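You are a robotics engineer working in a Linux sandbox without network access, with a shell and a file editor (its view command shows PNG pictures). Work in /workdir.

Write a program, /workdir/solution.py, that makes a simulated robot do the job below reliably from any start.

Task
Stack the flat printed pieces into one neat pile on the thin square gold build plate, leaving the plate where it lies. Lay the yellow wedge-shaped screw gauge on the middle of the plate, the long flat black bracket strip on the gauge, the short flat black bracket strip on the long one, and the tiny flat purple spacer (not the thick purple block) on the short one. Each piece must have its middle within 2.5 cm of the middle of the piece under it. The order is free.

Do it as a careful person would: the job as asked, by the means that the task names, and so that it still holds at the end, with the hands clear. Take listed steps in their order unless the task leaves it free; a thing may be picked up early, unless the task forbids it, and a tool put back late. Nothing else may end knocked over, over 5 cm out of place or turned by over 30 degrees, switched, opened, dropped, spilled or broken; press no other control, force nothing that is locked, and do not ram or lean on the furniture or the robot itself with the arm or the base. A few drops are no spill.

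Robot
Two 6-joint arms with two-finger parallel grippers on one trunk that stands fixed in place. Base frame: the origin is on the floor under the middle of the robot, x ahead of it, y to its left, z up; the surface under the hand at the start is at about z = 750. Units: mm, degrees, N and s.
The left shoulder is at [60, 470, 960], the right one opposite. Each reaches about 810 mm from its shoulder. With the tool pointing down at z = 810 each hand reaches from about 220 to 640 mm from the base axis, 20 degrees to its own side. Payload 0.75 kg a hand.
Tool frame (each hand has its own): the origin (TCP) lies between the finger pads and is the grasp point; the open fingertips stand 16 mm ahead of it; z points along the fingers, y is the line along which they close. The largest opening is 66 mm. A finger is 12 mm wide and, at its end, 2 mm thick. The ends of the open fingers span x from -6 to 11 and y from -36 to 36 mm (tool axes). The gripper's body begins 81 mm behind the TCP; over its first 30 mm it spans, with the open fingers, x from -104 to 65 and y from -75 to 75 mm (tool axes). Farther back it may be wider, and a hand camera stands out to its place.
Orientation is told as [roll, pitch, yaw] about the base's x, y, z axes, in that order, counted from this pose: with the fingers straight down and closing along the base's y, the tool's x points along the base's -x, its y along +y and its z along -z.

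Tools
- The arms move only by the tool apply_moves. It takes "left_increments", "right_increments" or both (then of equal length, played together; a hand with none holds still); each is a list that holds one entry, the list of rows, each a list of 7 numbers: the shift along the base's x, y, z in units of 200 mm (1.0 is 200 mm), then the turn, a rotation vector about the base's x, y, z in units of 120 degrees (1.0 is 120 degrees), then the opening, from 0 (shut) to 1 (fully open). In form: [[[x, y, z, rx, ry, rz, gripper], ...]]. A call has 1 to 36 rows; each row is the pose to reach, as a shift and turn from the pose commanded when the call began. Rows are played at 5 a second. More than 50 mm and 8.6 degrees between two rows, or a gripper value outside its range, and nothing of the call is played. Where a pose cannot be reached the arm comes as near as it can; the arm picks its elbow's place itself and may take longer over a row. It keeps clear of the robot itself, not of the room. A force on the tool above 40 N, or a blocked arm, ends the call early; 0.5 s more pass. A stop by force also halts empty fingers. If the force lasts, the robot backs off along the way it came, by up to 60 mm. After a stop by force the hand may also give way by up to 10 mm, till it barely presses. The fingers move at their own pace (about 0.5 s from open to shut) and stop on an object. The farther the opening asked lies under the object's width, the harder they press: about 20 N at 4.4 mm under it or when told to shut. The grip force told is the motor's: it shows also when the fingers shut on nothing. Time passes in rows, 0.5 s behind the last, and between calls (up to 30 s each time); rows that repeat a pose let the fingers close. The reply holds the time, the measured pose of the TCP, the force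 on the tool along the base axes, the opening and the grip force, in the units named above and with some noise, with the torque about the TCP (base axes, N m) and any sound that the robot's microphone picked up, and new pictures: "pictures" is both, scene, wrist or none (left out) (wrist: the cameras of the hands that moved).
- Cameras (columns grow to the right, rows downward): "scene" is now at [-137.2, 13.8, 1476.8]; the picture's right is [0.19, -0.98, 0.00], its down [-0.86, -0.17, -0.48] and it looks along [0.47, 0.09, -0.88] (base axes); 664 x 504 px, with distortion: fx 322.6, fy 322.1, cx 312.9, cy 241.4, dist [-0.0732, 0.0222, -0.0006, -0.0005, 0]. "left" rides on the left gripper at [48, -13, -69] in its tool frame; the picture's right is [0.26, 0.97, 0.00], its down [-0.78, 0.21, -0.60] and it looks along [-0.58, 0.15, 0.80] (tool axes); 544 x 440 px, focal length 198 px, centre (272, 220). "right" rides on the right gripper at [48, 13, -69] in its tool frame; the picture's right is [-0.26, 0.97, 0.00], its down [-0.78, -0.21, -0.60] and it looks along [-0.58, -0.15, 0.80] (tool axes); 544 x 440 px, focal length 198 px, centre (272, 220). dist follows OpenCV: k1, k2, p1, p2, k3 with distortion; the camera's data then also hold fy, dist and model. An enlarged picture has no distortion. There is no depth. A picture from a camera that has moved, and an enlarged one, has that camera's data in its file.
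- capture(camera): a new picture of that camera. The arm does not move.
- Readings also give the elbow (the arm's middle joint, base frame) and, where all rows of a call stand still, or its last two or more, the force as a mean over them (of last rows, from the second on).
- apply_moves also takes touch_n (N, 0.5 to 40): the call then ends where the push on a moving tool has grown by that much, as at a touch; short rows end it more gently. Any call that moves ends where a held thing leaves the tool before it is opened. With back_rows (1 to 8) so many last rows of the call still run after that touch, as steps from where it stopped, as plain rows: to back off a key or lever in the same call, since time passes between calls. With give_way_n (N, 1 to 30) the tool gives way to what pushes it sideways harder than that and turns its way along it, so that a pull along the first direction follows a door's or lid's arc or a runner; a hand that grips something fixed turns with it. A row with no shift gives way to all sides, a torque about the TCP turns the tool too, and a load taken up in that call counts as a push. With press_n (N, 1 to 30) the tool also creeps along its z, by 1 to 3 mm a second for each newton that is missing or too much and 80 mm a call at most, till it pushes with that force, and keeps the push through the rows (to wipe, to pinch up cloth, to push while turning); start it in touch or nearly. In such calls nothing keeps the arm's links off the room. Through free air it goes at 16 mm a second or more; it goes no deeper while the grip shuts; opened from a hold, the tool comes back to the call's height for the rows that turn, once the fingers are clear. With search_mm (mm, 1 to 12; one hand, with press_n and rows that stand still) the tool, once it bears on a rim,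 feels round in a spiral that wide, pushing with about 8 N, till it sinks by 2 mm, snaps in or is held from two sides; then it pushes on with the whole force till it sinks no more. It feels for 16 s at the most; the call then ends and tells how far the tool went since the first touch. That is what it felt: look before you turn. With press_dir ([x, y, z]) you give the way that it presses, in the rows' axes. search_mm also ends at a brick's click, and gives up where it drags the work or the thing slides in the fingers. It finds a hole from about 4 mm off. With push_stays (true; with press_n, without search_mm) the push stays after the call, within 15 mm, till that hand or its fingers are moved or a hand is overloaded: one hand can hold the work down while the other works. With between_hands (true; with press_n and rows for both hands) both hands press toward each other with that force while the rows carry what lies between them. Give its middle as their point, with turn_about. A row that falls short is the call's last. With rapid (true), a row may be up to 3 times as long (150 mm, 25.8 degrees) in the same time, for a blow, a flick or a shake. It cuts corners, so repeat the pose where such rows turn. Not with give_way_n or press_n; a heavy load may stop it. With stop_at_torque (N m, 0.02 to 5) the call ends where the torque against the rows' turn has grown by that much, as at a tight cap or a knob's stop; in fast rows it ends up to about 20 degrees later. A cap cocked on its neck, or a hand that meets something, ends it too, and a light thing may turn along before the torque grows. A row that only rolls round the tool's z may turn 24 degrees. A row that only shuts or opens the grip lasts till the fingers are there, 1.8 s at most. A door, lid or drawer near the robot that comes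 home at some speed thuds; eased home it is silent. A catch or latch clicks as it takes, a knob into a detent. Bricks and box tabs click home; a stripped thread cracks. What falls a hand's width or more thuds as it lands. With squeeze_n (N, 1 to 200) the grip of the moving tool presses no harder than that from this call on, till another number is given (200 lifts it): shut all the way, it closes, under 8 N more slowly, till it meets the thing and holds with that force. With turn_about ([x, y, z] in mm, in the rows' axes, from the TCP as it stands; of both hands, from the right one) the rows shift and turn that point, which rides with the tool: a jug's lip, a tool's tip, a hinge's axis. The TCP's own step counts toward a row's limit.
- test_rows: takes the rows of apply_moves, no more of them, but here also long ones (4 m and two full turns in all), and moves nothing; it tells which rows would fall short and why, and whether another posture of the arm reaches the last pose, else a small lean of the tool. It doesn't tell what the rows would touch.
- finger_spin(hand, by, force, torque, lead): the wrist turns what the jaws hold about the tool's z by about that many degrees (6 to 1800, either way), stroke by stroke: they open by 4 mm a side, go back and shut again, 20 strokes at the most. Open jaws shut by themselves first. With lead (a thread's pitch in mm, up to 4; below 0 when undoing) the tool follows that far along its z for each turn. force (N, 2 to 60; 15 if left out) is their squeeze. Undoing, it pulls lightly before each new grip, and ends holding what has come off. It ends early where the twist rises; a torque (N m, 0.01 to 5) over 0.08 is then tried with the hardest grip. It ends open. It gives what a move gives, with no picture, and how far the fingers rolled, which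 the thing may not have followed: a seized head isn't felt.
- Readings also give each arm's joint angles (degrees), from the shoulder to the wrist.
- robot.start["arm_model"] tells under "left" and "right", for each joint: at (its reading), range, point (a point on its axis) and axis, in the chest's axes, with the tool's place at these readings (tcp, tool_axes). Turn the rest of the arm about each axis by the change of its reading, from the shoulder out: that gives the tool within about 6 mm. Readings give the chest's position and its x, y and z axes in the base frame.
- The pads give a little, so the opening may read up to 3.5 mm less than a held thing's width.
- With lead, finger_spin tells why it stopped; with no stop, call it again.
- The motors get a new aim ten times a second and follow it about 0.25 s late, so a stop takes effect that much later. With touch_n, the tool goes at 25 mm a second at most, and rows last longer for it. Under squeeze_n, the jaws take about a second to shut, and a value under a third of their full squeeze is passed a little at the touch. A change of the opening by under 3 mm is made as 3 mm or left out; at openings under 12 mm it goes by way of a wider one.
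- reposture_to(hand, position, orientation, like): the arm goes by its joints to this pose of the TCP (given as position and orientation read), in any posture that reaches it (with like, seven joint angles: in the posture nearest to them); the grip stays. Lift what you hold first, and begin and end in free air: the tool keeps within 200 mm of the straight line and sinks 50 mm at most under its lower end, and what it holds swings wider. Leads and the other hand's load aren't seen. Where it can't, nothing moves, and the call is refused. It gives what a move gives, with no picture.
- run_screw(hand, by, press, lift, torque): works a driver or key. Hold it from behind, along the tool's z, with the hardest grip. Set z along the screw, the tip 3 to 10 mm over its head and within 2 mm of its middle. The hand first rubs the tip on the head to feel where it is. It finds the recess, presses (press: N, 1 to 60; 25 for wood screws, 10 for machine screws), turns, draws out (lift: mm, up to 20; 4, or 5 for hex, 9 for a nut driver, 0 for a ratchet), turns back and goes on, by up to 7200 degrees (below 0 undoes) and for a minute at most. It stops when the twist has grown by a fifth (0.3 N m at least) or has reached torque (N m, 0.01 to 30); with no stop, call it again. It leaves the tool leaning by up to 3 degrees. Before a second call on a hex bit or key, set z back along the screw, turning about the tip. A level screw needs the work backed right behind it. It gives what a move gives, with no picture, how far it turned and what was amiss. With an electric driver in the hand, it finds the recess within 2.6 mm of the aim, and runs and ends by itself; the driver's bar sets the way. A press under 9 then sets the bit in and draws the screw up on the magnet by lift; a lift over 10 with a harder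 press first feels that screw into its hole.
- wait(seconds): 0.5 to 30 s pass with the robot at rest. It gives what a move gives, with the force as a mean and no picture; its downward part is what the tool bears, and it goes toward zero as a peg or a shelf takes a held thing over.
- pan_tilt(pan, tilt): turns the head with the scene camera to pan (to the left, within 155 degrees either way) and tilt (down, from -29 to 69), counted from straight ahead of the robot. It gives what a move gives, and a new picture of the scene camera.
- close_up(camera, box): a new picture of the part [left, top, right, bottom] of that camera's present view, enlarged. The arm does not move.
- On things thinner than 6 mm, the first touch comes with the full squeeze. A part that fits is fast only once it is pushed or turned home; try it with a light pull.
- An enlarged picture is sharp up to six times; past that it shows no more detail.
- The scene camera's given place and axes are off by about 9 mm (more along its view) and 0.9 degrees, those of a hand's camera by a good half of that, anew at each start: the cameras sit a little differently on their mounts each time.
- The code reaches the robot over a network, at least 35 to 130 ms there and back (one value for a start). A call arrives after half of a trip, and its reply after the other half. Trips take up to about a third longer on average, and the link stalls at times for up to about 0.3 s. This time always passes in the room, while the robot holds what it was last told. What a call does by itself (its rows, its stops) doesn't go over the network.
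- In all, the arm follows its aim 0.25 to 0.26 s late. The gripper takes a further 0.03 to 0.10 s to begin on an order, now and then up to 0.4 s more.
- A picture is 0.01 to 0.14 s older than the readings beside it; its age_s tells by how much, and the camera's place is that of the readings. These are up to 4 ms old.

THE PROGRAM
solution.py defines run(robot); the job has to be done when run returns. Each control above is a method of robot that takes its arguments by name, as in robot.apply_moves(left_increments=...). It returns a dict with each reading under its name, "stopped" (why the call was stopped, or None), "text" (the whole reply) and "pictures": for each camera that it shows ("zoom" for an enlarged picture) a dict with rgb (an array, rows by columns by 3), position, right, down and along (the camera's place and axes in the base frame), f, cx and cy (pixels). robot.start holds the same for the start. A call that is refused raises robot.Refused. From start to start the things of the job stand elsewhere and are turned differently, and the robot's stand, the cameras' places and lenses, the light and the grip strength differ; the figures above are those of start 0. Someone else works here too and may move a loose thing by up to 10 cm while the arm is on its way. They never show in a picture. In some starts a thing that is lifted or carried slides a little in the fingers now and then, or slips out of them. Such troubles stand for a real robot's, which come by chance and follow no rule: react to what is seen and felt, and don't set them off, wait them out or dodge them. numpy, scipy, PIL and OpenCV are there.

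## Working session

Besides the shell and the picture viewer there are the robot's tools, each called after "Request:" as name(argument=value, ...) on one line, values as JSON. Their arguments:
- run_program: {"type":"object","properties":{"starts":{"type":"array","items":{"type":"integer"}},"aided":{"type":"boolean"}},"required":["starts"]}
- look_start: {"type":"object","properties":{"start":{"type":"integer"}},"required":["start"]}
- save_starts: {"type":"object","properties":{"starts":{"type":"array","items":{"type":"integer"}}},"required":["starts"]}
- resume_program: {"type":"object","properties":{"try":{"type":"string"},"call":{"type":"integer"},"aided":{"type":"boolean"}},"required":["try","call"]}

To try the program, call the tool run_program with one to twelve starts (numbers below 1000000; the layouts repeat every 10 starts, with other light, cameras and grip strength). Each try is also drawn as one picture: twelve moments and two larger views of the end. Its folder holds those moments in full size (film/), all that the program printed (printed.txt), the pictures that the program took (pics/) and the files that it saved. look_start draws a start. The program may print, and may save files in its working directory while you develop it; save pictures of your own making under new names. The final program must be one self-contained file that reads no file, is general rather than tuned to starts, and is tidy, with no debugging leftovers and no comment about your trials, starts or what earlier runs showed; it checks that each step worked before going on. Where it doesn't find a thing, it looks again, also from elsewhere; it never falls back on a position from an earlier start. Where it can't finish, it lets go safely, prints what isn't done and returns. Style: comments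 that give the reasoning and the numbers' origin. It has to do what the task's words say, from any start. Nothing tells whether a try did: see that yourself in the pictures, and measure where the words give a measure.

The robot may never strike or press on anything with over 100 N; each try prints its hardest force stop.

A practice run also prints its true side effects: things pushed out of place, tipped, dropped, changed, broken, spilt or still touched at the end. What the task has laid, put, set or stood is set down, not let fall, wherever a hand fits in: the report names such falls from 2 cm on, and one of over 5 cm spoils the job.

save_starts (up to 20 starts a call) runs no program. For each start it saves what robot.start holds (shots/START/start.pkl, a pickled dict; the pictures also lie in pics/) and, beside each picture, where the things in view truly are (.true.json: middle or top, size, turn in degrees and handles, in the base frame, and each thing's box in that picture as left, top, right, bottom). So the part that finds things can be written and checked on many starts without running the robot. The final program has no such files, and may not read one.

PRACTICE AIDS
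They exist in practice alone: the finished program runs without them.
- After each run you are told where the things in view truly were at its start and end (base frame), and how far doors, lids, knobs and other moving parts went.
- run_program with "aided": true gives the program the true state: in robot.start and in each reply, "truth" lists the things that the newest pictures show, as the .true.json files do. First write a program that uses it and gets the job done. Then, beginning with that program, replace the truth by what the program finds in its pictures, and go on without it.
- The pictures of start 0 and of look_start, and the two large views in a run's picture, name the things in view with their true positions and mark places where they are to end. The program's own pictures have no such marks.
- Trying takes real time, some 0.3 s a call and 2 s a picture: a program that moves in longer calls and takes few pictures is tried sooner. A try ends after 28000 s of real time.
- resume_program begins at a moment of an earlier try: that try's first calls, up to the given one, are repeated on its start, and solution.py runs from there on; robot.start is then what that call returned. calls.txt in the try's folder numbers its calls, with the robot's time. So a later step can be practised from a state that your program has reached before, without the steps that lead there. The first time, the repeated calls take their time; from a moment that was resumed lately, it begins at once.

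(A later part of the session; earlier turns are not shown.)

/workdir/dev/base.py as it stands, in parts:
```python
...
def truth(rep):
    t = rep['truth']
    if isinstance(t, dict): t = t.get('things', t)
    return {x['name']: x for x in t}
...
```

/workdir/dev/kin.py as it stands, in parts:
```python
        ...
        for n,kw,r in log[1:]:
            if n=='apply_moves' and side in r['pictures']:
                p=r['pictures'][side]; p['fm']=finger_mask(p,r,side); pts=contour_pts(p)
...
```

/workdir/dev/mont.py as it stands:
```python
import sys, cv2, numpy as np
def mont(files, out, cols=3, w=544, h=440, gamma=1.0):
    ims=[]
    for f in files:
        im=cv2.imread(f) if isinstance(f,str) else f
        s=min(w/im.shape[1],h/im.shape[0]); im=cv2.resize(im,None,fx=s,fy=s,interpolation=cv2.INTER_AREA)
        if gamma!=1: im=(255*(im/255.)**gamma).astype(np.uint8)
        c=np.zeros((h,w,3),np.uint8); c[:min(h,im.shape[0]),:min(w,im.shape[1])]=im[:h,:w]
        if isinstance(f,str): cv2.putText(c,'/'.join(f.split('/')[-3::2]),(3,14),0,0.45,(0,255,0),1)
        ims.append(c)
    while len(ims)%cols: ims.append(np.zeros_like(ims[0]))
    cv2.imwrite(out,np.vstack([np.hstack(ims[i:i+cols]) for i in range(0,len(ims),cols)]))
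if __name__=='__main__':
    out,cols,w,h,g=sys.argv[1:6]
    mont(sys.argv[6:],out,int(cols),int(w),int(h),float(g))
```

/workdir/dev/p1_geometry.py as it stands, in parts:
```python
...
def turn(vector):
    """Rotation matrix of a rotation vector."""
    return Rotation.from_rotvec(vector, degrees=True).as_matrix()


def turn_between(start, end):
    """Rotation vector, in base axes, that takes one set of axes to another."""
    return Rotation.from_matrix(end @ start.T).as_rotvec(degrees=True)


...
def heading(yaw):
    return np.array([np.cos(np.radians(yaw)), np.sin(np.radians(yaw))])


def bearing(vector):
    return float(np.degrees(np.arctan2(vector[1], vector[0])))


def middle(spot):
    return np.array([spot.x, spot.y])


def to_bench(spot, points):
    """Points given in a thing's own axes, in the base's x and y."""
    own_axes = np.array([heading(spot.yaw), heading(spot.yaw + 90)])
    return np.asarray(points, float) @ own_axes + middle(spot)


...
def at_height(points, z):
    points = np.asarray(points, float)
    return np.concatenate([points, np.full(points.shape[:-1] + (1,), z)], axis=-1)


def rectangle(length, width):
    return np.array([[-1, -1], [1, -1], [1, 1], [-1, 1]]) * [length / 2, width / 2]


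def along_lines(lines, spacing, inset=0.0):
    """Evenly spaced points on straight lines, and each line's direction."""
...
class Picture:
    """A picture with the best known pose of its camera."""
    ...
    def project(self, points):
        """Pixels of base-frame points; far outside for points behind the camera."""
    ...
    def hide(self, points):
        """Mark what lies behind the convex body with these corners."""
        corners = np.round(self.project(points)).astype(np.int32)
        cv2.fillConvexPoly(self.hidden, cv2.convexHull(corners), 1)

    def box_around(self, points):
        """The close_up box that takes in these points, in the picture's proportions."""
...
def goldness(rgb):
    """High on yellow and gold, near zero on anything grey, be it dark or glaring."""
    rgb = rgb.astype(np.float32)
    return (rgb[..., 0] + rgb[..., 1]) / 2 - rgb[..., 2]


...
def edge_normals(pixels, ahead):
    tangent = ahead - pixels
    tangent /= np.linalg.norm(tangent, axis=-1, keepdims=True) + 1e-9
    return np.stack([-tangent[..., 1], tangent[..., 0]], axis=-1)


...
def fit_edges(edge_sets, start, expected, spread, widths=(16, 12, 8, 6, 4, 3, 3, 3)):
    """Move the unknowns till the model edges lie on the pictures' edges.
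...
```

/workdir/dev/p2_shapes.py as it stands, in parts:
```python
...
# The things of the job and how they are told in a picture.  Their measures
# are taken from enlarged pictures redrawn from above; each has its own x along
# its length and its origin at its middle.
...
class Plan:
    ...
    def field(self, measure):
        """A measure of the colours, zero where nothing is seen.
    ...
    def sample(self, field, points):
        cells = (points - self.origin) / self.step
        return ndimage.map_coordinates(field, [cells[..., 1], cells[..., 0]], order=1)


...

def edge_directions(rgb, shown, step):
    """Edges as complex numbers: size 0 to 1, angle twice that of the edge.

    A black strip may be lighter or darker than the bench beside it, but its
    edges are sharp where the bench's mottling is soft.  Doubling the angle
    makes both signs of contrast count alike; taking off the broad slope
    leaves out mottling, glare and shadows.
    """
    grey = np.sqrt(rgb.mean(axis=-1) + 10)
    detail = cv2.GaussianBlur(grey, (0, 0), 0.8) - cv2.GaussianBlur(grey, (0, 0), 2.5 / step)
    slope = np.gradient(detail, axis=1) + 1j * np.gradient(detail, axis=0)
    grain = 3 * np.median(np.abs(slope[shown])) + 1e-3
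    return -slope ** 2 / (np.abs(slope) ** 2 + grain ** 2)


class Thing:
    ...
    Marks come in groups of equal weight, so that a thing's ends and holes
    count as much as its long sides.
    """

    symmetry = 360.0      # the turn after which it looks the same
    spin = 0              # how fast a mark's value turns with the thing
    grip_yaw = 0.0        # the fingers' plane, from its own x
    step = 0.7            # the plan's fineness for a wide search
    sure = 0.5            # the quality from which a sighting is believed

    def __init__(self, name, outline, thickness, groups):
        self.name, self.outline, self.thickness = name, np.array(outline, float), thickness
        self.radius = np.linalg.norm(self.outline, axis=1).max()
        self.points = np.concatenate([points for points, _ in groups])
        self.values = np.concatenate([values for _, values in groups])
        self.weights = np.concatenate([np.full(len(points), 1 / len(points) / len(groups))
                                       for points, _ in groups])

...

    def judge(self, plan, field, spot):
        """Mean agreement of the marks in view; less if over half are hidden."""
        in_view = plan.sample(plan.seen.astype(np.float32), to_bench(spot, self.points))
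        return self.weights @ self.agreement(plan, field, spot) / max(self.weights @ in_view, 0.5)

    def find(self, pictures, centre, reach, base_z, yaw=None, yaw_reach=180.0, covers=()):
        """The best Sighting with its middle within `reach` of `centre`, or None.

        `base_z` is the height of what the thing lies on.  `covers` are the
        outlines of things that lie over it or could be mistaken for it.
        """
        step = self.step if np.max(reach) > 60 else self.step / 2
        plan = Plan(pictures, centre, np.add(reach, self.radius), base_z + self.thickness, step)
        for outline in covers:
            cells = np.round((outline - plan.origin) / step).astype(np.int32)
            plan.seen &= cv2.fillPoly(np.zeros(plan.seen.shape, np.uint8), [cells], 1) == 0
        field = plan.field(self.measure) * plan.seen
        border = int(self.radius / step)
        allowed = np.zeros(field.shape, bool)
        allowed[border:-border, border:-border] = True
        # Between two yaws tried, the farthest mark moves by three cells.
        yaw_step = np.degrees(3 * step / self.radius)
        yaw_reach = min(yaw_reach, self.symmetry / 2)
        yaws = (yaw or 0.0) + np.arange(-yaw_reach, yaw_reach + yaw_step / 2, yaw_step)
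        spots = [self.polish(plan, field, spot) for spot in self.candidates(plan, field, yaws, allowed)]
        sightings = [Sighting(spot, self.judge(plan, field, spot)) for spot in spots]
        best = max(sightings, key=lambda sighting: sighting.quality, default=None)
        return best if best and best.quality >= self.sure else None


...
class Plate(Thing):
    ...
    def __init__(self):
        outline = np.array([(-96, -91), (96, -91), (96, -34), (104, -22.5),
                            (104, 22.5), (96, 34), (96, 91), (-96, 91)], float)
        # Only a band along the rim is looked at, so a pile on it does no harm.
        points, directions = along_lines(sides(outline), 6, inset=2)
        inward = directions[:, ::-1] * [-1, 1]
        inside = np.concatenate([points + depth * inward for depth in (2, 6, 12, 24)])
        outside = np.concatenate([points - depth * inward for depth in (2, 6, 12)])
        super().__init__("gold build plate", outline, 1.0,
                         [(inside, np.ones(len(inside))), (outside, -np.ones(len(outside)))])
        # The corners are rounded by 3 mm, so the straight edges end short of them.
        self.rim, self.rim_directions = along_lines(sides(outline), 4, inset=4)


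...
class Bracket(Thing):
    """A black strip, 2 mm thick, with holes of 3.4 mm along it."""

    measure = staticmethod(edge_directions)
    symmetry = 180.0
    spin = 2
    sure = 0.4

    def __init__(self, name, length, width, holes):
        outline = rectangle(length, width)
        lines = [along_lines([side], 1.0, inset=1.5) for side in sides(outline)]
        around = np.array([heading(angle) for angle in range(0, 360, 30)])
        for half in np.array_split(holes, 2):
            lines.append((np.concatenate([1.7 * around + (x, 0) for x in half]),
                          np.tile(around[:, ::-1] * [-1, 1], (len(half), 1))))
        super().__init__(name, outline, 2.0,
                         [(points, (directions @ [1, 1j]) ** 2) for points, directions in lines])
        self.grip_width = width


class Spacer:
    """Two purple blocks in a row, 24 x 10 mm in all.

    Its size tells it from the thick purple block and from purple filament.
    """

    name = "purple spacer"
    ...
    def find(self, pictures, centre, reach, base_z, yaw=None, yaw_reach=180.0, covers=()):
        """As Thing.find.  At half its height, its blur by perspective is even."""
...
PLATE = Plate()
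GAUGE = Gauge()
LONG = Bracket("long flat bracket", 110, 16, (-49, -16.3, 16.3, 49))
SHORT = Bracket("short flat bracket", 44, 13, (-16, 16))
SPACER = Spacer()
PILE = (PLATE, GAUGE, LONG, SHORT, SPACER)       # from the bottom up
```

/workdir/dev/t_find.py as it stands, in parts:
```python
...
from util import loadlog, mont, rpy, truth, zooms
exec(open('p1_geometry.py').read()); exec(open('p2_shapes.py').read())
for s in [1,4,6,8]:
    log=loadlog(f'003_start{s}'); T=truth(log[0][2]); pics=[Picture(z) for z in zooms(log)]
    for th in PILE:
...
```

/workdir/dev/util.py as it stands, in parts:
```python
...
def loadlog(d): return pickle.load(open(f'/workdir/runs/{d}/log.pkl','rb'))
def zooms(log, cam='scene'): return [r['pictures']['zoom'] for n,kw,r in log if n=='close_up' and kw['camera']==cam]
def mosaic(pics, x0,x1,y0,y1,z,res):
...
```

```bash
cd /workdir/dev && python3 - <<'EOF'
s=open('p2_shapes.py').read()
# judge by groups, plus colour test for brackets
s=s.replace('''                                       for points, _ in groups])

    def agreement''','''                                       for points, _ in groups])
        self.groups = np.repeat(np.arange(len(groups)), [len(points) for points, _ in groups])

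    def agreement''')
a=s.index('    def judge(self'); b=s.index('    def find(self, pictures, centre, reach, base_z, yaw=None, yaw_reach=180.0, covers=()):\n        """The best')
s=s[:a]+'''    def judge(self, plan, field, spot):
        """Quality of a spot: halfway between its mean group and its worst group in view."""
        in_view = plan.sample(plan.seen.astype(np.float32), to_bench(spot, self.points))
        shares = np.bincount(self.groups, in_view) / np.bincount(self.groups)
        if shares.mean() < 0.35:
            return 0.0
        sums = np.bincount(self.groups, self.agreement(plan, field, spot))
        means = (sums / np.maximum(np.bincount(self.groups, in_view), 1))[shares > 0.25]
        return (means.mean() + means.min()) / 2

'''+s[b:]
s=s.replace('''        self.grip_width = width

''','''        self.grip_width = width

    def judge(self, plan, field, spot):
        """Two edges a strip's width apart are a bracket only with grey between them."""
        spine = to_bench(spot, np.linspace(self.outline[0], self.outline[1], 20) * (0.9, 0))
        coloured = plan.sample(plan.field(colourful).real, spine).mean() > 0.3
        return 0.0 if coloured else super().judge(plan, field, spot)

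''')
s=s.replace('''def edge_directions(''','''def colourful(rgb, shown, step):
    """1 where the colours differ by more than a colour cast explains."""
    return np.ptp(rgb, axis=-1) > 0.3 * rgb.max(axis=-1) + 10


def edge_directions(''')
s=s.replace("    sure = 0.5            #","    sure = 0.35           #").replace("    spin = 2\n    sure = 0.4\n","    spin = 2\n")
open('p2_shapes.py','w').write(s)
EOF
cat > p3_arm.py <<'EOF'
# ---------------------------------------------------------------------------
# An arm.  Its poses are those of the point between the fingertips, as they
# truly are once the joints' offsets have been found.
# ---------------------------------------------------------------------------

TIPS = np.array([2.5, 0.0, 16.0])    # middle of the fingers' end edges, tool frame
TIP_HALF_WIDTH = 5.0                 # a finger's end edge is 10 mm long
FULL_OPENING = 66.0
WRIST_REACH = 585.0                  # of 606 mm stretched; the rest is for corrections
TURNING_JOINTS = [0, 1, 3, 4, 5, 6]  # the third of the seven readings is no joint

# Friction makes a joint trail its command: reading minus command while the
# reading rises and while it falls.  These are on the small side of what the
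# joints show, so that making up for them does not overshoot.
TRAIL_RISING = np.array([-0.15, -0.6, 0.0, -0.2, -0.2, -0.1])
TRAIL_FALLING = np.array([0.1, 1.0, 0.6, 0.2, 0.3, 0.2])


class Trouble(Exception):
    """A step did not work out; the job takes a new look and goes on from there."""


def tool_axes(yaw, lean=0.0):
    """Fingers closing on the level, across `yaw`, and pointing `lean` ahead of down."""
    return turn(yaw * UP) @ turn([0, -lean, 0]) @ FINGERS_DOWN


def finger_edges(opening):
    """Three edges of each finger that the hand camera sees against the bench.

    Tool frame, measured over the plate: the outer ridge, the end and the far
    rim of the pad, directed so that the finger lies to their right.
    """
    half = opening / 2
    lines = np.array([[(10.4, half + 7.9, 2), (7.6, half + 2.1, 15.5)],
                      [(6.5, half, 16), (-1.3, half, 16)],
                      [(-2.7, half + 0.1, 15), (-7.0, half + 1.3, 2)]])
    return along_lines([*lines[:, ::-1], *(lines * (1, -1, 1))], 1.2)


def finger_bodies(opening):
    """Corners of each finger and of its holder in the tool frame, about 1 mm oversize."""
    finger = [(8.5, -0.7, 17), (8.5, 3, 17), (-3.5, -0.7, 17), (-3.5, 3, 17),
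              (22, 5, -50), (22, 32, -50), (-26, 5, -50), (-26, 32, -50)]
    holder = list(itertools.product((-22, 22), (12, 70), (-30, -60)))
    return [(np.array(body) + (0, opening / 2, 0)) * (1, side, 1)
            for body in (finger, holder) for side in (1, -1)]


class Arm:
    def __init__(self, robot, side):
        self.robot, self.side = robot, side
        self.outward = 1 if side == "left" else -1
        model = robot.start["arm_model"][side]
        chest = np.array(robot.start["chest position"])
        self.model_angles, self.limits, self.pivots, self.hinges = (
            np.array(model[key], float)[TURNING_JOINTS] for key in ("at", "range", "point", "axis"))
        self.pivots += chest
        self.hinges /= np.linalg.norm(self.hinges, axis=1, keepdims=True)
        self.model_tcp = chest + model["tcp"]
        self.model_axes = Rotation.from_matrix(np.array(model["tool_axes"]).T).as_matrix()
        self.shoulder = self.pivots[1]
        self.wrist_to_tcp = np.linalg.norm(self.model_tcp - self.pivots[4])
        self.offsets = np.zeros(6)       # true minus read joint angles
        self.mount = np.zeros(6)         # the camera's shift and turn from its told pose
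        self.reply = robot.start
        self.angles = self.model_angles
        self.take_reply(robot.start)
        self.command = self.read_pose()
        self.grip = self.reading("gripper_width")
        self.holding = False

    # -- kinematics

    def forward(self, angles):
        """TCP, tool axes and the 6 x 6 rates of both by the joints."""
        rotation, shift = np.eye(3), np.zeros(3)
        pivots, hinges = [], []
        turns = turn(self.hinges * (angles - self.model_angles)[:, None])
        for pivot, hinge, joint_turn in zip(self.pivots, self.hinges, turns):
            pivots.append(rotation @ pivot + shift)
            hinges.append(rotation @ hinge)
            shift = shift + rotation @ (pivot - joint_turn @ pivot)
            rotation = rotation @ joint_turn
        tcp = rotation @ self.model_tcp + shift
        rates = np.vstack([np.radians(np.cross(hinges, tcp - np.array(pivots))).T, np.array(hinges).T])
        return tcp, rotation @ self.model_axes, rates

    def inverse(self, tcp, axes, angles):
        """The joint angles for a pose, found from nearby ones."""
        for _ in range(40):
            at_tcp, at_axes, rates = self.forward(angles)
            miss = np.concatenate([tcp - at_tcp, turn_between(at_axes, axes)])
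            if np.abs(miss).max() < 0.005:
                return angles
            step = np.linalg.solve(rates.T @ rates + 1e-4 * np.eye(6), rates.T @ miss)
            angles = angles + step / max(1.0, np.abs(step).max() / 10)
        raise Trouble(f"the {self.side} arm cannot reach {np.round(tcp)}")

    def overreach(self, tips, axes):
        """By how much the wrist would be too far from the shoulder."""
        wrist = tips - axes @ (TIPS + self.wrist_to_tcp * UP)
        return np.linalg.norm(wrist - self.shoulder) - WRIST_REACH

    def within_reach(self, tips, axes):
        """These tips, drawn toward the shoulder as far as they must be."""
        inward = at_height(-heading(self.direction_to(tips)), 0)
        while self.overreach(tips, axes) > 0 and inward @ (self.shoulder - tips) > 100:
            tips = tips + 3 * inward
        return tips

    def direction_to(self, point):
        return bearing(np.asarray(point[:2]) - self.shoulder[:2])

    # -- readings

    def reading(self, name):
        return self.reply[f"{self.side}_{name}"]

    def read_pose(self):
        axes = Rotation.from_euler("xyz", self.reading("orientation"), degrees=True).as_matrix()
        return np.array(self.reading("position")), axes @ FINGERS_DOWN

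    def take_reply(self, reply):
        """The pose is told more finely than the joints, so these are taken from it."""
        self.reply = reply
        self.angles = self.inverse(*self.read_pose(),
                                   np.array(self.reading("joint angles"))[TURNING_JOINTS])

    def pose(self):
        """True place of the fingertips and true tool axes."""
        tcp, axes, _ = self.forward(self.angles + self.offsets)
        return tcp + axes @ TIPS, axes

    def spot(self):
        tips, axes = self.pose()
        return Spot(tips[0], tips[1], bearing(axes[:, 1]) - 90)

    # -- pictures

    def shoot(self, around=None):
        """A Shot of the hand camera, enlarged onto the points `around` if given."""
        if around is None:
            self.take_reply(self.robot.capture(camera=self.side) | {})
            data = self.reply["pictures"][self.side]
        else:
            box = self.view.placed(self.offsets, self.mount).box_around(around)
            data = self.robot.close_up(camera=self.side, box=box)["pictures"]["zoom"]
        return Shot(self, data, self.angles)

    # -- moving

    def play(self, commands, **options):
        """Send TCP poses as rows, in as many calls as they need."""
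        for first in range(0, len(commands), 36):
            batch = commands[first:first + 36]
            tcp, axes = self.command
            rows = [[*((to_tcp - tcp) / 200), *(turn_between(axes, to_axes) / 120),
                     self.grip / FULL_OPENING] for to_tcp, to_axes in batch]
            self.take_reply(self.robot.apply_moves(**{f"{self.side}_increments": [rows]}, **options))
            self.command = batch[-1]
            if self.reply["stopped"]:
                self.command = self.read_pose()
                raise Trouble(f"the {self.side} arm was stopped: {self.reply['stopped']}")

    def move(self, tips, axes=None, stride=25.0):
        """Take the fingertips along a straight line, `stride` mm a row.

        The line starts where the hand truly is, and each joint is led by as
        much as it trails, so a second call makes up what the first one missed.
        """
        start, start_axes = self.pose()
        swing = turn_between(start_axes, start_axes if axes is None else axes)
        count = int(max(np.linalg.norm(tips - start) / stride, np.linalg.norm(swing) / 5)) + 1
        angles = self.angles
        trail = angles - self.inverse(*self.command, angles)
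        commands = []
        for share in np.arange(1, count + 1) / count:
            row_axes = turn(share * swing) @ start_axes
            row_tcp = start + share * (tips - start) - row_axes @ TIPS
            change = self.inverse(row_tcp, row_axes, angles + self.offsets) - self.offsets - angles
            angles = angles + change
            # A joint that turns back is led across its slack within a few times
            # its own travel: at once on a long move, warily on a small correction.
            trail = np.clip(trail - 2 * change, np.minimum(trail, TRAIL_RISING),
                            np.maximum(trail, TRAIL_FALLING))
            commands.append(self.forward(angles - trail)[:2])
        self.play(commands + commands[-1:])

    def settle(self, tips, axes, within=1.5):
        """Move, and correct till the fingertips are there."""
        for _ in range(4):
            self.move(tips, axes)
            at_tips, at_axes = self.pose()
            if (np.linalg.norm((at_tips - tips) * (1, 1, 0.4)) < within
                    and np.linalg.norm(turn_between(at_axes, axes)) < 1.2):
                return

    def rise_to(self, z):
        tips, _ = self.pose()
        if tips[2] < z - 5:
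            self.move(at_height(tips[:2], z))

    def set_grip(self, opening):
        """Open or shut on the spot; four rows let the fingers get there."""
        self.grip = float(np.clip(opening, 0, FULL_OPENING))
        self.play([self.command] * 4)

    def touch_down(self, tips, axes):
        """Lower the fingertips onto what is expected at `tips`, and press lightly.

        The joints give by about 1 mm for each newton.  So the hand is in touch
        when it stays behind by 2.5 mm over short steps, and then presses with
        about 3 N, which the force reading alone would lose in the friction.
        """
        for height in (14, 8, 4):
            self.move(tips + height * UP, axes, stride=4)
        behind = 0.0
        for _ in range(12):
            z = self.pose()[0][2]
            # In touch, a sideways correction would only drag what is touched.
            over = tips[:2] if behind == 0 else self.pose()[0][:2]
            self.move(at_height(over, z - 1.5), axes if behind == 0 else None)
            sunk = z - self.pose()[0][2]
            trace('touch', self.side, np.round(self.pose()[0] - tips, 1), round(sunk, 2), self.reading('ft_force'), np.round(turn_between(axes, self.pose()[1]), 1))
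            behind = behind + 1.5 - sunk if sunk < 0.6 else 0.0
            if behind > 2.2:
                return
        raise Trouble(f"the {self.side} hand felt nothing under it")

    def ease(self):
        """Take the push off: command each joint to the middle of its slack."""
        eased = self.forward(self.angles - (TRAIL_RISING + TRAIL_FALLING) / 2)[:2]
        self.play([eased] * 2)

    def park(self):
        """High up at the arm's own side, out of the scene camera's view of the bench."""
        self.rise_to(BENCH_Z + 90)
        self.move(np.array([300.0, 400.0 * self.outward, BENCH_Z + 230]), tool_axes(0))


class Shot:
    """A hand camera's picture, with the joint angles and the opening at that moment."""

    def __init__(self, arm, data):
        self.arm, self.data = arm, data
        self.angles, self.opening = arm.angles, arm.reading("gripper_width")
        told = Picture(data)
        tcp, axes, _ = arm.forward(self.angles)
        self.camera_place, self.camera_axes = (told.place - tcp) @ axes, axes.T @ told.axes

    def in_tool_frame(self, mount):
        return Picture(self.data, self.camera_place + mount[:3], turn(mount[3:]) @ self.camera_axes)

    def placed(self, offsets, mount):
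        """The picture in the base frame, for these joint offsets and this camera mount."""
        tcp, axes, _ = self.arm.forward(self.angles + offsets)
        local = self.in_tool_frame(mount)
        return Picture(self.data, tcp + axes @ local.place, axes @ local.axes)

    def picture(self):
        """The picture as well placed as is known by now, with the fingers masked."""
        local = self.in_tool_frame(self.arm.mount)
        for body in finger_bodies(self.opening):
            local.hide(body)
        picture = self.placed(self.arm.offsets, self.arm.mount)
        picture.hidden = local.hidden
        return picture
EOF
python3 - <<'EOF'
s=open('/workdir/dev/p3_arm.py').read()
a=s.index('    def shoot('); b=s.index('    # -- moving')
s=s[:a]+'''    def shoot(self, around=None):
        """A Shot of the hand camera, enlarged onto the points `around` if given."""
        if around is None:
            return Shot(self, self.robot.capture(camera=self.side)["pictures"][self.side])
        _, _, lens = self.camera.placed(self.offsets, self.mount), 0, 0
        box = self.camera.placed(self.offsets, self.mount, self.angles).box_around(around)
        return Shot(self, self.robot.close_up(camera=self.side, box=box)["pictures"]["zoom"])

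'''.replace("        _, _, lens = self.camera.placed(self.offsets, self.mount), 0, 0\n","")+s[b:]
s=s.replace('''        self.holding = False
''','''        self.camera = Shot(self, robot.start["pictures"][side])      # for aiming close-ups
''')
s=s.replace('''    def placed(self, offsets, mount):
        """The picture in the base frame, for these joint offsets and this camera mount."""
        tcp, axes, _ = self.arm.forward(self.angles + offsets)''','''    def placed(self, angles, mount):
        """The picture in the base frame, for these true joint angles and this camera mount."""
        tcp, axes, _ = self.arm.forward(angles)''')
s=s.replace("self.placed(self.arm.offsets, self.arm.mount)","self.placed(self.angles + self.arm.offsets, self.arm.mount)")
s=s.replace("self.camera.placed(self.offsets, self.mount, self.angles)","self.camera.placed(self.angles + self.offsets, self.mount)")
s=s.replace("        self.reply = robot.start\n        self.angles = self.model_angles\n","")
open('/workdir/dev/p3_arm.py','w').write(s)
EOF
cat > p4_calib.py <<'EOF'
# ---------------------------------------------------------------------------
# Calibration.  The hands lie several degrees from where they are read, which
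# is too much for pinching a strip 2 mm thick.  Fixed offsets of the joints
# account for nearly all of it; they and the cameras' true mounts are found
# from views of the plate, whose size is known, and of the fingers against it.
# ---------------------------------------------------------------------------

# How far each unknown is expected to be off (after the task's figures).
PLATE_SPREAD = [60, 60, 20, 2]                   # x, y, yaw, bench height
OFFSET_SPREAD = [0.7, 0.5, 0.5, 2.0, 1.5, 3.0]   # shoulder to wrist
MOUNT_SPREAD = [5, 4, 6, 0.4, 0.4, 0.4]          # shift, turn
SCENE_SPREAD = [6, 6, 20, 0.8, 0.8, 0.8]         # in the camera's own axes


def gold_image(picture, blur):
    return cv2.GaussianBlur(goldness(picture.rgb), (0, 0), blur)


def scene_picture(data, mount):
    told = Picture(data)
    return Picture(data, told.place + told.axes @ mount[:3], told.axes @ turn(mount[3:]))


def finger_edge_set(shot, part):
    """The fingers' edges in a close-up; `part` of the unknowns is the camera's mount."""
    points, directions = finger_edges(shot.opening)

    def where(unknowns):
        picture = shot.in_tool_frame(unknowns[part])
        return picture.project(points), picture.project(points + directions)

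    picture = Picture(shot.data)
    return Edges(picture, gold_image(picture, 1.5), where, 2.0)


def plate_edge_set(picture, placed, reach):
    """The plate's rim in a picture; `placed` gives its camera for the unknowns."""
    def where(unknowns):
        spot, z, camera = Spot(*unknowns[:3]), unknowns[3] + PLATE.thickness, placed(unknowns)
        return [camera.project(at_height(to_bench(spot, points), z))
                for points in (PLATE.rim, PLATE.rim + PLATE.rim_directions)]

    return Edges(picture, gold_image(picture, 0.8), where, reach)


def find_mount(finger_shots):
    """The camera's mount from close-ups of the fingers over the plate.

    It may be off by more than a finger's width, so all shifts are tried first
    for the one with gold outside the fingers' edges and dark inside.
    """
    edge_sets = [finger_edge_set(shot, slice(0, 6)) for shot in finger_shots]
    shifts = np.array(list(itertools.product(np.arange(-16, 16.1, 1.0), repeat=3)))
    contrast = 0
    for shot, edges in zip(finger_shots, edge_sets):
        normals = edge_normals(*edges.where(np.zeros(6)))[::2]
        points = finger_edges(shot.opening)[0][::2]
        pixels = shot.in_tool_frame(np.zeros(6)).project(points - shifts[:, None])
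        outer, inner = (ndimage.map_coordinates(edges.image, (pixels + aside * normals).T[::-1],
                                                order=0, mode="nearest") for aside in (-6, 6))
        contrast = contrast + np.clip(outer - inner, -40, 40).sum(axis=0)
    start = np.concatenate([shifts[contrast.argmax()], np.zeros(3)])
    mount, tally = fit_edges(edge_sets, start, np.zeros(6), np.array(MOUNT_SPREAD), (8, 6, 4, 3, 3))
    trace('mount', np.round(mount, 1), tally.T.tolist())
    if tally[:, 1].sum() < 0.6 * len(edge_sets) * len(finger_edges(0)[0]):
        raise Trouble("the fingers were not made out against the plate")
    return mount


def calibrate(arms, plate_shots, finger_shots, scene_views, plate):
    """Fit everything at once.  Sets the arms' offsets and mounts, and returns
    the plate's spot, the bench's height and the scene camera's mount."""
    spread = np.concatenate([PLATE_SPREAD, SCENE_SPREAD] + [OFFSET_SPREAD + MOUNT_SPREAD] * len(arms))
    start = np.zeros(len(spread))
    edge_sets = [plate_edge_set(Picture(data), lambda values, data=data: scene_picture(data, values[4:10]), 2.5)
                 for data in scene_views]
    parts = {arm: (slice(10 + 12 * index, 16 + 12 * index), slice(16 + 12 * index, 22 + 12 * index))
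             for index, arm in enumerate(arms)}
    for arm, (offsets, mount) in parts.items():
        start[mount] = arm.mount
        edge_sets += [finger_edge_set(shot, mount) for shot in finger_shots[arm]]
        edge_sets += [plate_edge_set(shot.picture(), lambda values, shot=shot, offsets=offsets, mount=mount:
                                     shot.placed(shot.angles + values[offsets], values[mount]), 1.0)
                      for shot in plate_shots[arm]]
    # The plate is so nearly square that the first guess may be a quarter turn out.
    for quarter in (0, 90, -90, 180):
        expected = np.zeros(len(spread))
        expected[:4] = start[:4] = plate.x, plate.y, plate.yaw + quarter, BENCH_Z
        found, tally = fit_edges(edge_sets, start, expected, spread, (36, 28, 20, 14, 9, 6, 4, 3, 3, 3))
        trace('calib', quarter, np.round(found[:10], 1), tally.T.tolist())
        if tally[:, 1].sum() > 0.7 * tally[:, 0].sum():
            for arm, (offsets, mount) in parts.items():
                arm.offsets, arm.mount = found[offsets], found[mount]
                trace('  ', arm.side, np.round(arm.offsets, 2), np.round(arm.mount, 1))
            return Spot(*found[:3]), found[3], found[4:10]
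    raise Trouble("the views of the plate do not agree")
EOF
cat > t_cal.py <<'EOF'
import time, sys
from util import loadlog, mont, rpy, truth, zooms
import numpy as np; np.set_printoptions(suppress=True, linewidth=200)
def trace(*a): print(*a)
for f in ['p1_geometry','p2_shapes','p3_arm','p4_calib']: exec(open(f+'.py').read())
class Fake: pass
ims=[]
for s in [1,4,6,8]:
    log=loadlog(f'003_start{s}'); T=truth(log[0][2]); rb=Fake(); rb.start=log[0][2]
    arms=[Arm(rb,'left'),Arm(rb,'right')]; PS={};FS={};ALL={}
    for arm in arms:
        sh=[];fs=[]
        for n,kw,r in log[1:]:
            if n=='apply_moves':
                arm.take_reply(r)
                if arm.side in r['pictures']: sh.append(Shot(arm,r['pictures'][arm.side]))
            if n=='close_up' and kw['camera']==arm.side: fs.append(Shot(arm,r['pictures']['zoom']))
        FS[arm]=fs[1:3]; PS[arm]=[sh[0],sh[2],sh[6],sh[9]]; ALL[arm]=sh
        t0=time.time(); arm.mount=find_mount(FS[arm])
    pl=PLATE.find([PS[arms[0]][0].picture()],(380,0),150,750); print(s,pl, T['gold build plate']['centre'])
    t0=time.time(); plate,bz,sm=calibrate(arms,PS,FS,zooms(log),pl.spot); print('t',time.time()-t0)
    pics=[scene_picture(z,sm) for z in zooms(log)]
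    for th in PILE[1:]:
        th.sure=0; r=th.find(pics,(400,0),np.array([220,440]),bz); t=T[th.name]
        r2=th.find(pics,(400,0),np.array([220,440]),bz,covers=[to_bench(r.spot,rectangle(2*th.radius+6,2*th.radius+6))]) if th is not SPACER else None
        o=f'{th.name} {np.round(r.spot,1)} {r.quality:.2f} true {t["centre"][:2]} {t["yaw"]} 2nd {r2 and round(r2.quality,2)}'
        arm=arms[0 if t['centre'][1]>0 else 1]; k={GAUGE:-4,SHORT:-2,LONG:-4,SPACER:-2}[th]
        for shot in ALL[arm][k:][:2]:
            q=th.find([shot.picture()],middle(r.spot),100,bz); o+=' | '+(f'{np.round(q.spot,1)} {q.quality:.2f}' if q else 'None')
        print(o)
    for arm in arms:
        p=ALL[arm][2 if s%2 else 4].picture(); im=p.rgb[:,:,::-1].copy(); im=(255*(im/255)**.6).astype(np.uint8); cv2.drawContours(im,cv2.findContours(p.hidden,cv2.RETR_LIST,cv2.CHAIN_APPROX_NONE)[0],-1,(0,0,255),1); ims.append(im)
mont(ims[:4],'m.png',4,440,356)
EOF
python3 t_cal.py
```

```text
mount [-2.1 -2.2  6.2 -0.3 -0.   0.5] [[64, 64], [64, 64]]
mount [ 1.9  0.4 -7.8 -0.2 -0.2  0.5] [[64, 64], [64, 48]]
1 Sighting(spot=Spot(x=np.float64(321.2237738669567), y=np.float64(-56.52622613304328), yaw=np.float64(0.9494615269416621)), quality=np.float64(0.6981401675197105)) [321.0, -62.0, 751.0]
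calib 0 [315.  -62.5  -2.4 749.1  -4.6   2.2 -18.7   1.5  -1.2  -0.5] [[0, 123, 70, 0, 52, 30, 64, 64, 140, 97, 106, 93, 64, 64, 118, 88, 57, 130], [0, 123, 70, 0, 52, 30, 64, 64, 140, 97, 106, 93, 64, 48, 118, 88, 57, 130]]
   left [ 0.41  0.09  0.43 -0.19 -0.91 -2.84] [-2.5 -2.7  6.1 -0.5  0.3  0.3]
   right [ 1.52  0.27  0.03 -3.21 -0.45 -1.4 ] [ 2.3  0.2 -7.8 -0.3 -0.4  0.4]
t 0.9660186767578125
screw gauge [351.4 138.3 -89.1] 0.40 true [362.0, 145.0] -90.0 2nd 0.07 | [352.4 138.4 -89.1] 0.27 | [338.  157.8 -90.8] 0.77
long flat bracket [ 399.9 -170.6   -0.2] 0.88 true [402.0, -170.0] 0.0 2nd 0.26 | [ 400.2 -169.9   -0.2] 0.45 | [ 400.2 -169.9    0. ] 0.39
short flat bracket [418.5 135.2   0. ] 0.82 true [420.0, 136.0] 0.0 2nd 0.19 | [418.4 134.6  -0.4] 0.47 | [418.4 134.1  -0.4] 0.83
purple spacer [ 354.9 -315.5   22.2] 0.94 true [357.0, -315.0] -158.0 2nd None | [ 356.6 -315.4   23.2] 0.94 | [ 357.1 -315.    22.4] 0.92
mount [-7.4 -2.8  6.2  0.2 -0.1  0.5] [[62, 64], [62, 64]]
mount [-4.1  0.1 -4.   0.2 -0.1 -0.1] [[64, 64], [64, 64]]
4 Sighting(spot=Spot(x=np.float64(300.2237738669567), y=np.float64(-39.27622613304328), yaw=np.float64(69.49584641416732)), quality=np.float64(0.6834653119934913)) [294.0, -44.0, 751.0]
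calib 0 [297.6 -51.1  69.3 748.6   4.   -3.4  10.1  -0.3  -0.5   0.4] [[0, 153, 53, 0, 63, 26, 62, 64, 142, 102, 130, 84, 64, 64, 154, 105, 50, 68], [0, 114, 46, 0, 63, 26, 60, 64, 142, 98, 127, 84, 64, 64, 154, 99, 50, 68]]
   left [-0.36  0.31 -0.17  1.23 -1.33 -0.97] [-7.6 -3.4  6.1 -0.2  0.   0.3]
   right [-0.4   0.33 -0.44 -0.07  0.32  1.53] [-4.6  0.  -3.9  0.1  0.2 -0.1]
t 0.9553225040435791
screw gauge [369.6 147.2 -90.1] 0.70 true [373.0, 157.0] -90.0 2nd 0.06 | [370.6 148.2 -90.5] 0.21 | [367.6 154.1 -90.3] 0.64
long flat bracket [ 368.5 -262.3   -0.5] 0.92 true [365.0, -259.0] 0.0 2nd 0.23 | [ 368.2 -262.3   -0.3] 0.48 | [ 368.2 -262.1    0. ] 0.45
short flat bracket [427.3 192.8  -0.4] 0.92 true [421.0, 197.0] 0.0 2nd 0.24 | [426.6 194.1  -0.8] 0.74 | [426.5 194.1  -0.8] 0.81
purple spacer [ 289.9 -209.7   52.1] 1.00 true [286.0, -207.0] 53.0 2nd None | [ 289.9 -209.1   52. ] 0.98 | [ 290.4 -208.8   52.5] 0.94
mount [ 3.2 -0.9 -5.6  0.2  0.1 -0.4] [[64, 64], [64, 64]]
mount [ 4.1  7.2 -5.5 -0.7  0.1  0.2] [[64, 64], [64, 64]]
6 Sighting(spot=Spot(x=np.float64(322.7237738669567), y=np.float64(-34.77622613304328), yaw=np.float64(79.56664229807251)), quality=np.float64(0.7848526295673601)) [329.0, -41.0, 751.0]
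calib 0 [329.  -48.8  82.7 750.5  -7.7  -1.2 -15.8  -1.7   0.7   0.4] [[0, 178, 64, 0, 115, 53, 64, 64, 148, 106, 59, 83, 64, 64, 166, 125, 93, 82], [0, 178, 64, 0, 115, 53, 64, 64, 148, 105, 59, 83, 64, 64, 166, 124, 93, 75]]
   left [ 1.63  0.09 -0.28 -2.48 -1.97  4.  ] [ 2.6 -1.3 -5.5  0.   0.3 -0.5]
   right [-0.51 -0.15  0.55  0.62  0.13 -0.84] [ 4.5  7.3 -5.6 -0.7 -0.1  0.2]
t 0.9817285537719727
screw gauge [269.  220.9 -90. ] 0.47 true [273.0, 230.0] -90.0 2nd 0.06 | [271.2 220.3 -89.1] 0.15 | [267.8 226.7 -90.8] 0.70
long flat bracket [ 344.9 -192.8   -0.7] 0.93 true [347.0, -189.0] 0.0 2nd 0.0 | [ 345.6 -192.3   -0.9] 0.38 | [ 345.4 -192.    -0.7] 0.37
short flat bracket [428.8 199.1  -0.8] 0.88 true [424.0, 204.0] 0.0 2nd 0.14 | [428.9 199.2  -1.3] 0.84 | [429.3 199.3  -0.8] 0.77
purple spacer [ 232.8 -206.8   90. ] 0.98 true [235.0, -204.0] -89.0 2nd None | [ 233.5 -208.2   90. ] 0.96 | [ 234.  -207.8   90. ] 0.96
mount [-4.9 -0.2  2.   0.1 -0.1 -0.3] [[64, 64], [46, 63]]
mount [-5.9 -1.9  9.7  0.1  0.1 -0. ] [[64, 64], [64, 64]]
8 Sighting(spot=Spot(x=np.float64(474.2237738669567), y=np.float64(-16.77622613304328), yaw=np.float64(-178.05081369988932)), quality=np.float64(0.7983421539190864)) [462.0, -28.0, 751.0]
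calib 0 [ 466.3  -32.1 -177.7  750.1   -2.8   -1.5  -20.6   -0.1    0.2    0.3] [[0, 82, 24, 0, 178, 65, 64, 64, 149, 119, 119, 123, 64, 64, 150, 100, 47, 113], [0, 82, 24, 0, 178, 65, 46, 63, 149, 118, 119, 123, 64, 64, 150, 100, 47, 113]]
   left [-0.4  -0.22  0.31  2.71 -1.33  0.16] [-5.3 -1.   2.  -0.3  0.2 -0.5]
   right [-0.93 -0.2   0.24  1.14  1.39  1.36] [-6.5 -1.7  9.4  0.3  0.6  0. ]
t 0.963529109954834
screw gauge [316.3 143.2 -90.5] 0.63 true [323.0, 152.0] -90.0 2nd 0.05 | [316.1 143.8 -89.5] 0.30 | [356.4 126.5  67.8] 0.23
long flat bracket [ 499.3 -158.4   -0.5] 0.86 true [500.0, -154.0] 0.0 2nd 0.0 | [ 498.4 -158.5   -0.7] 0.72 | [ 499.1 -158.4   -0.5] 0.50
short flat bracket [541.4 218.9  -0.4] 0.91 true [538.0, 224.0] 0.0 2nd 0.03 | [540.  219.1  -0.4] 0.64 | [540.2 218.8  -0.8] 0.82
purple spacer [ 344.5 -346.7  151.2] 0.85 true [347.0, -344.0] 152.0 2nd None | [ 343.2 -347.6  149.4] 0.96 | [ 343.2 -347.7  151.3] 0.97
```

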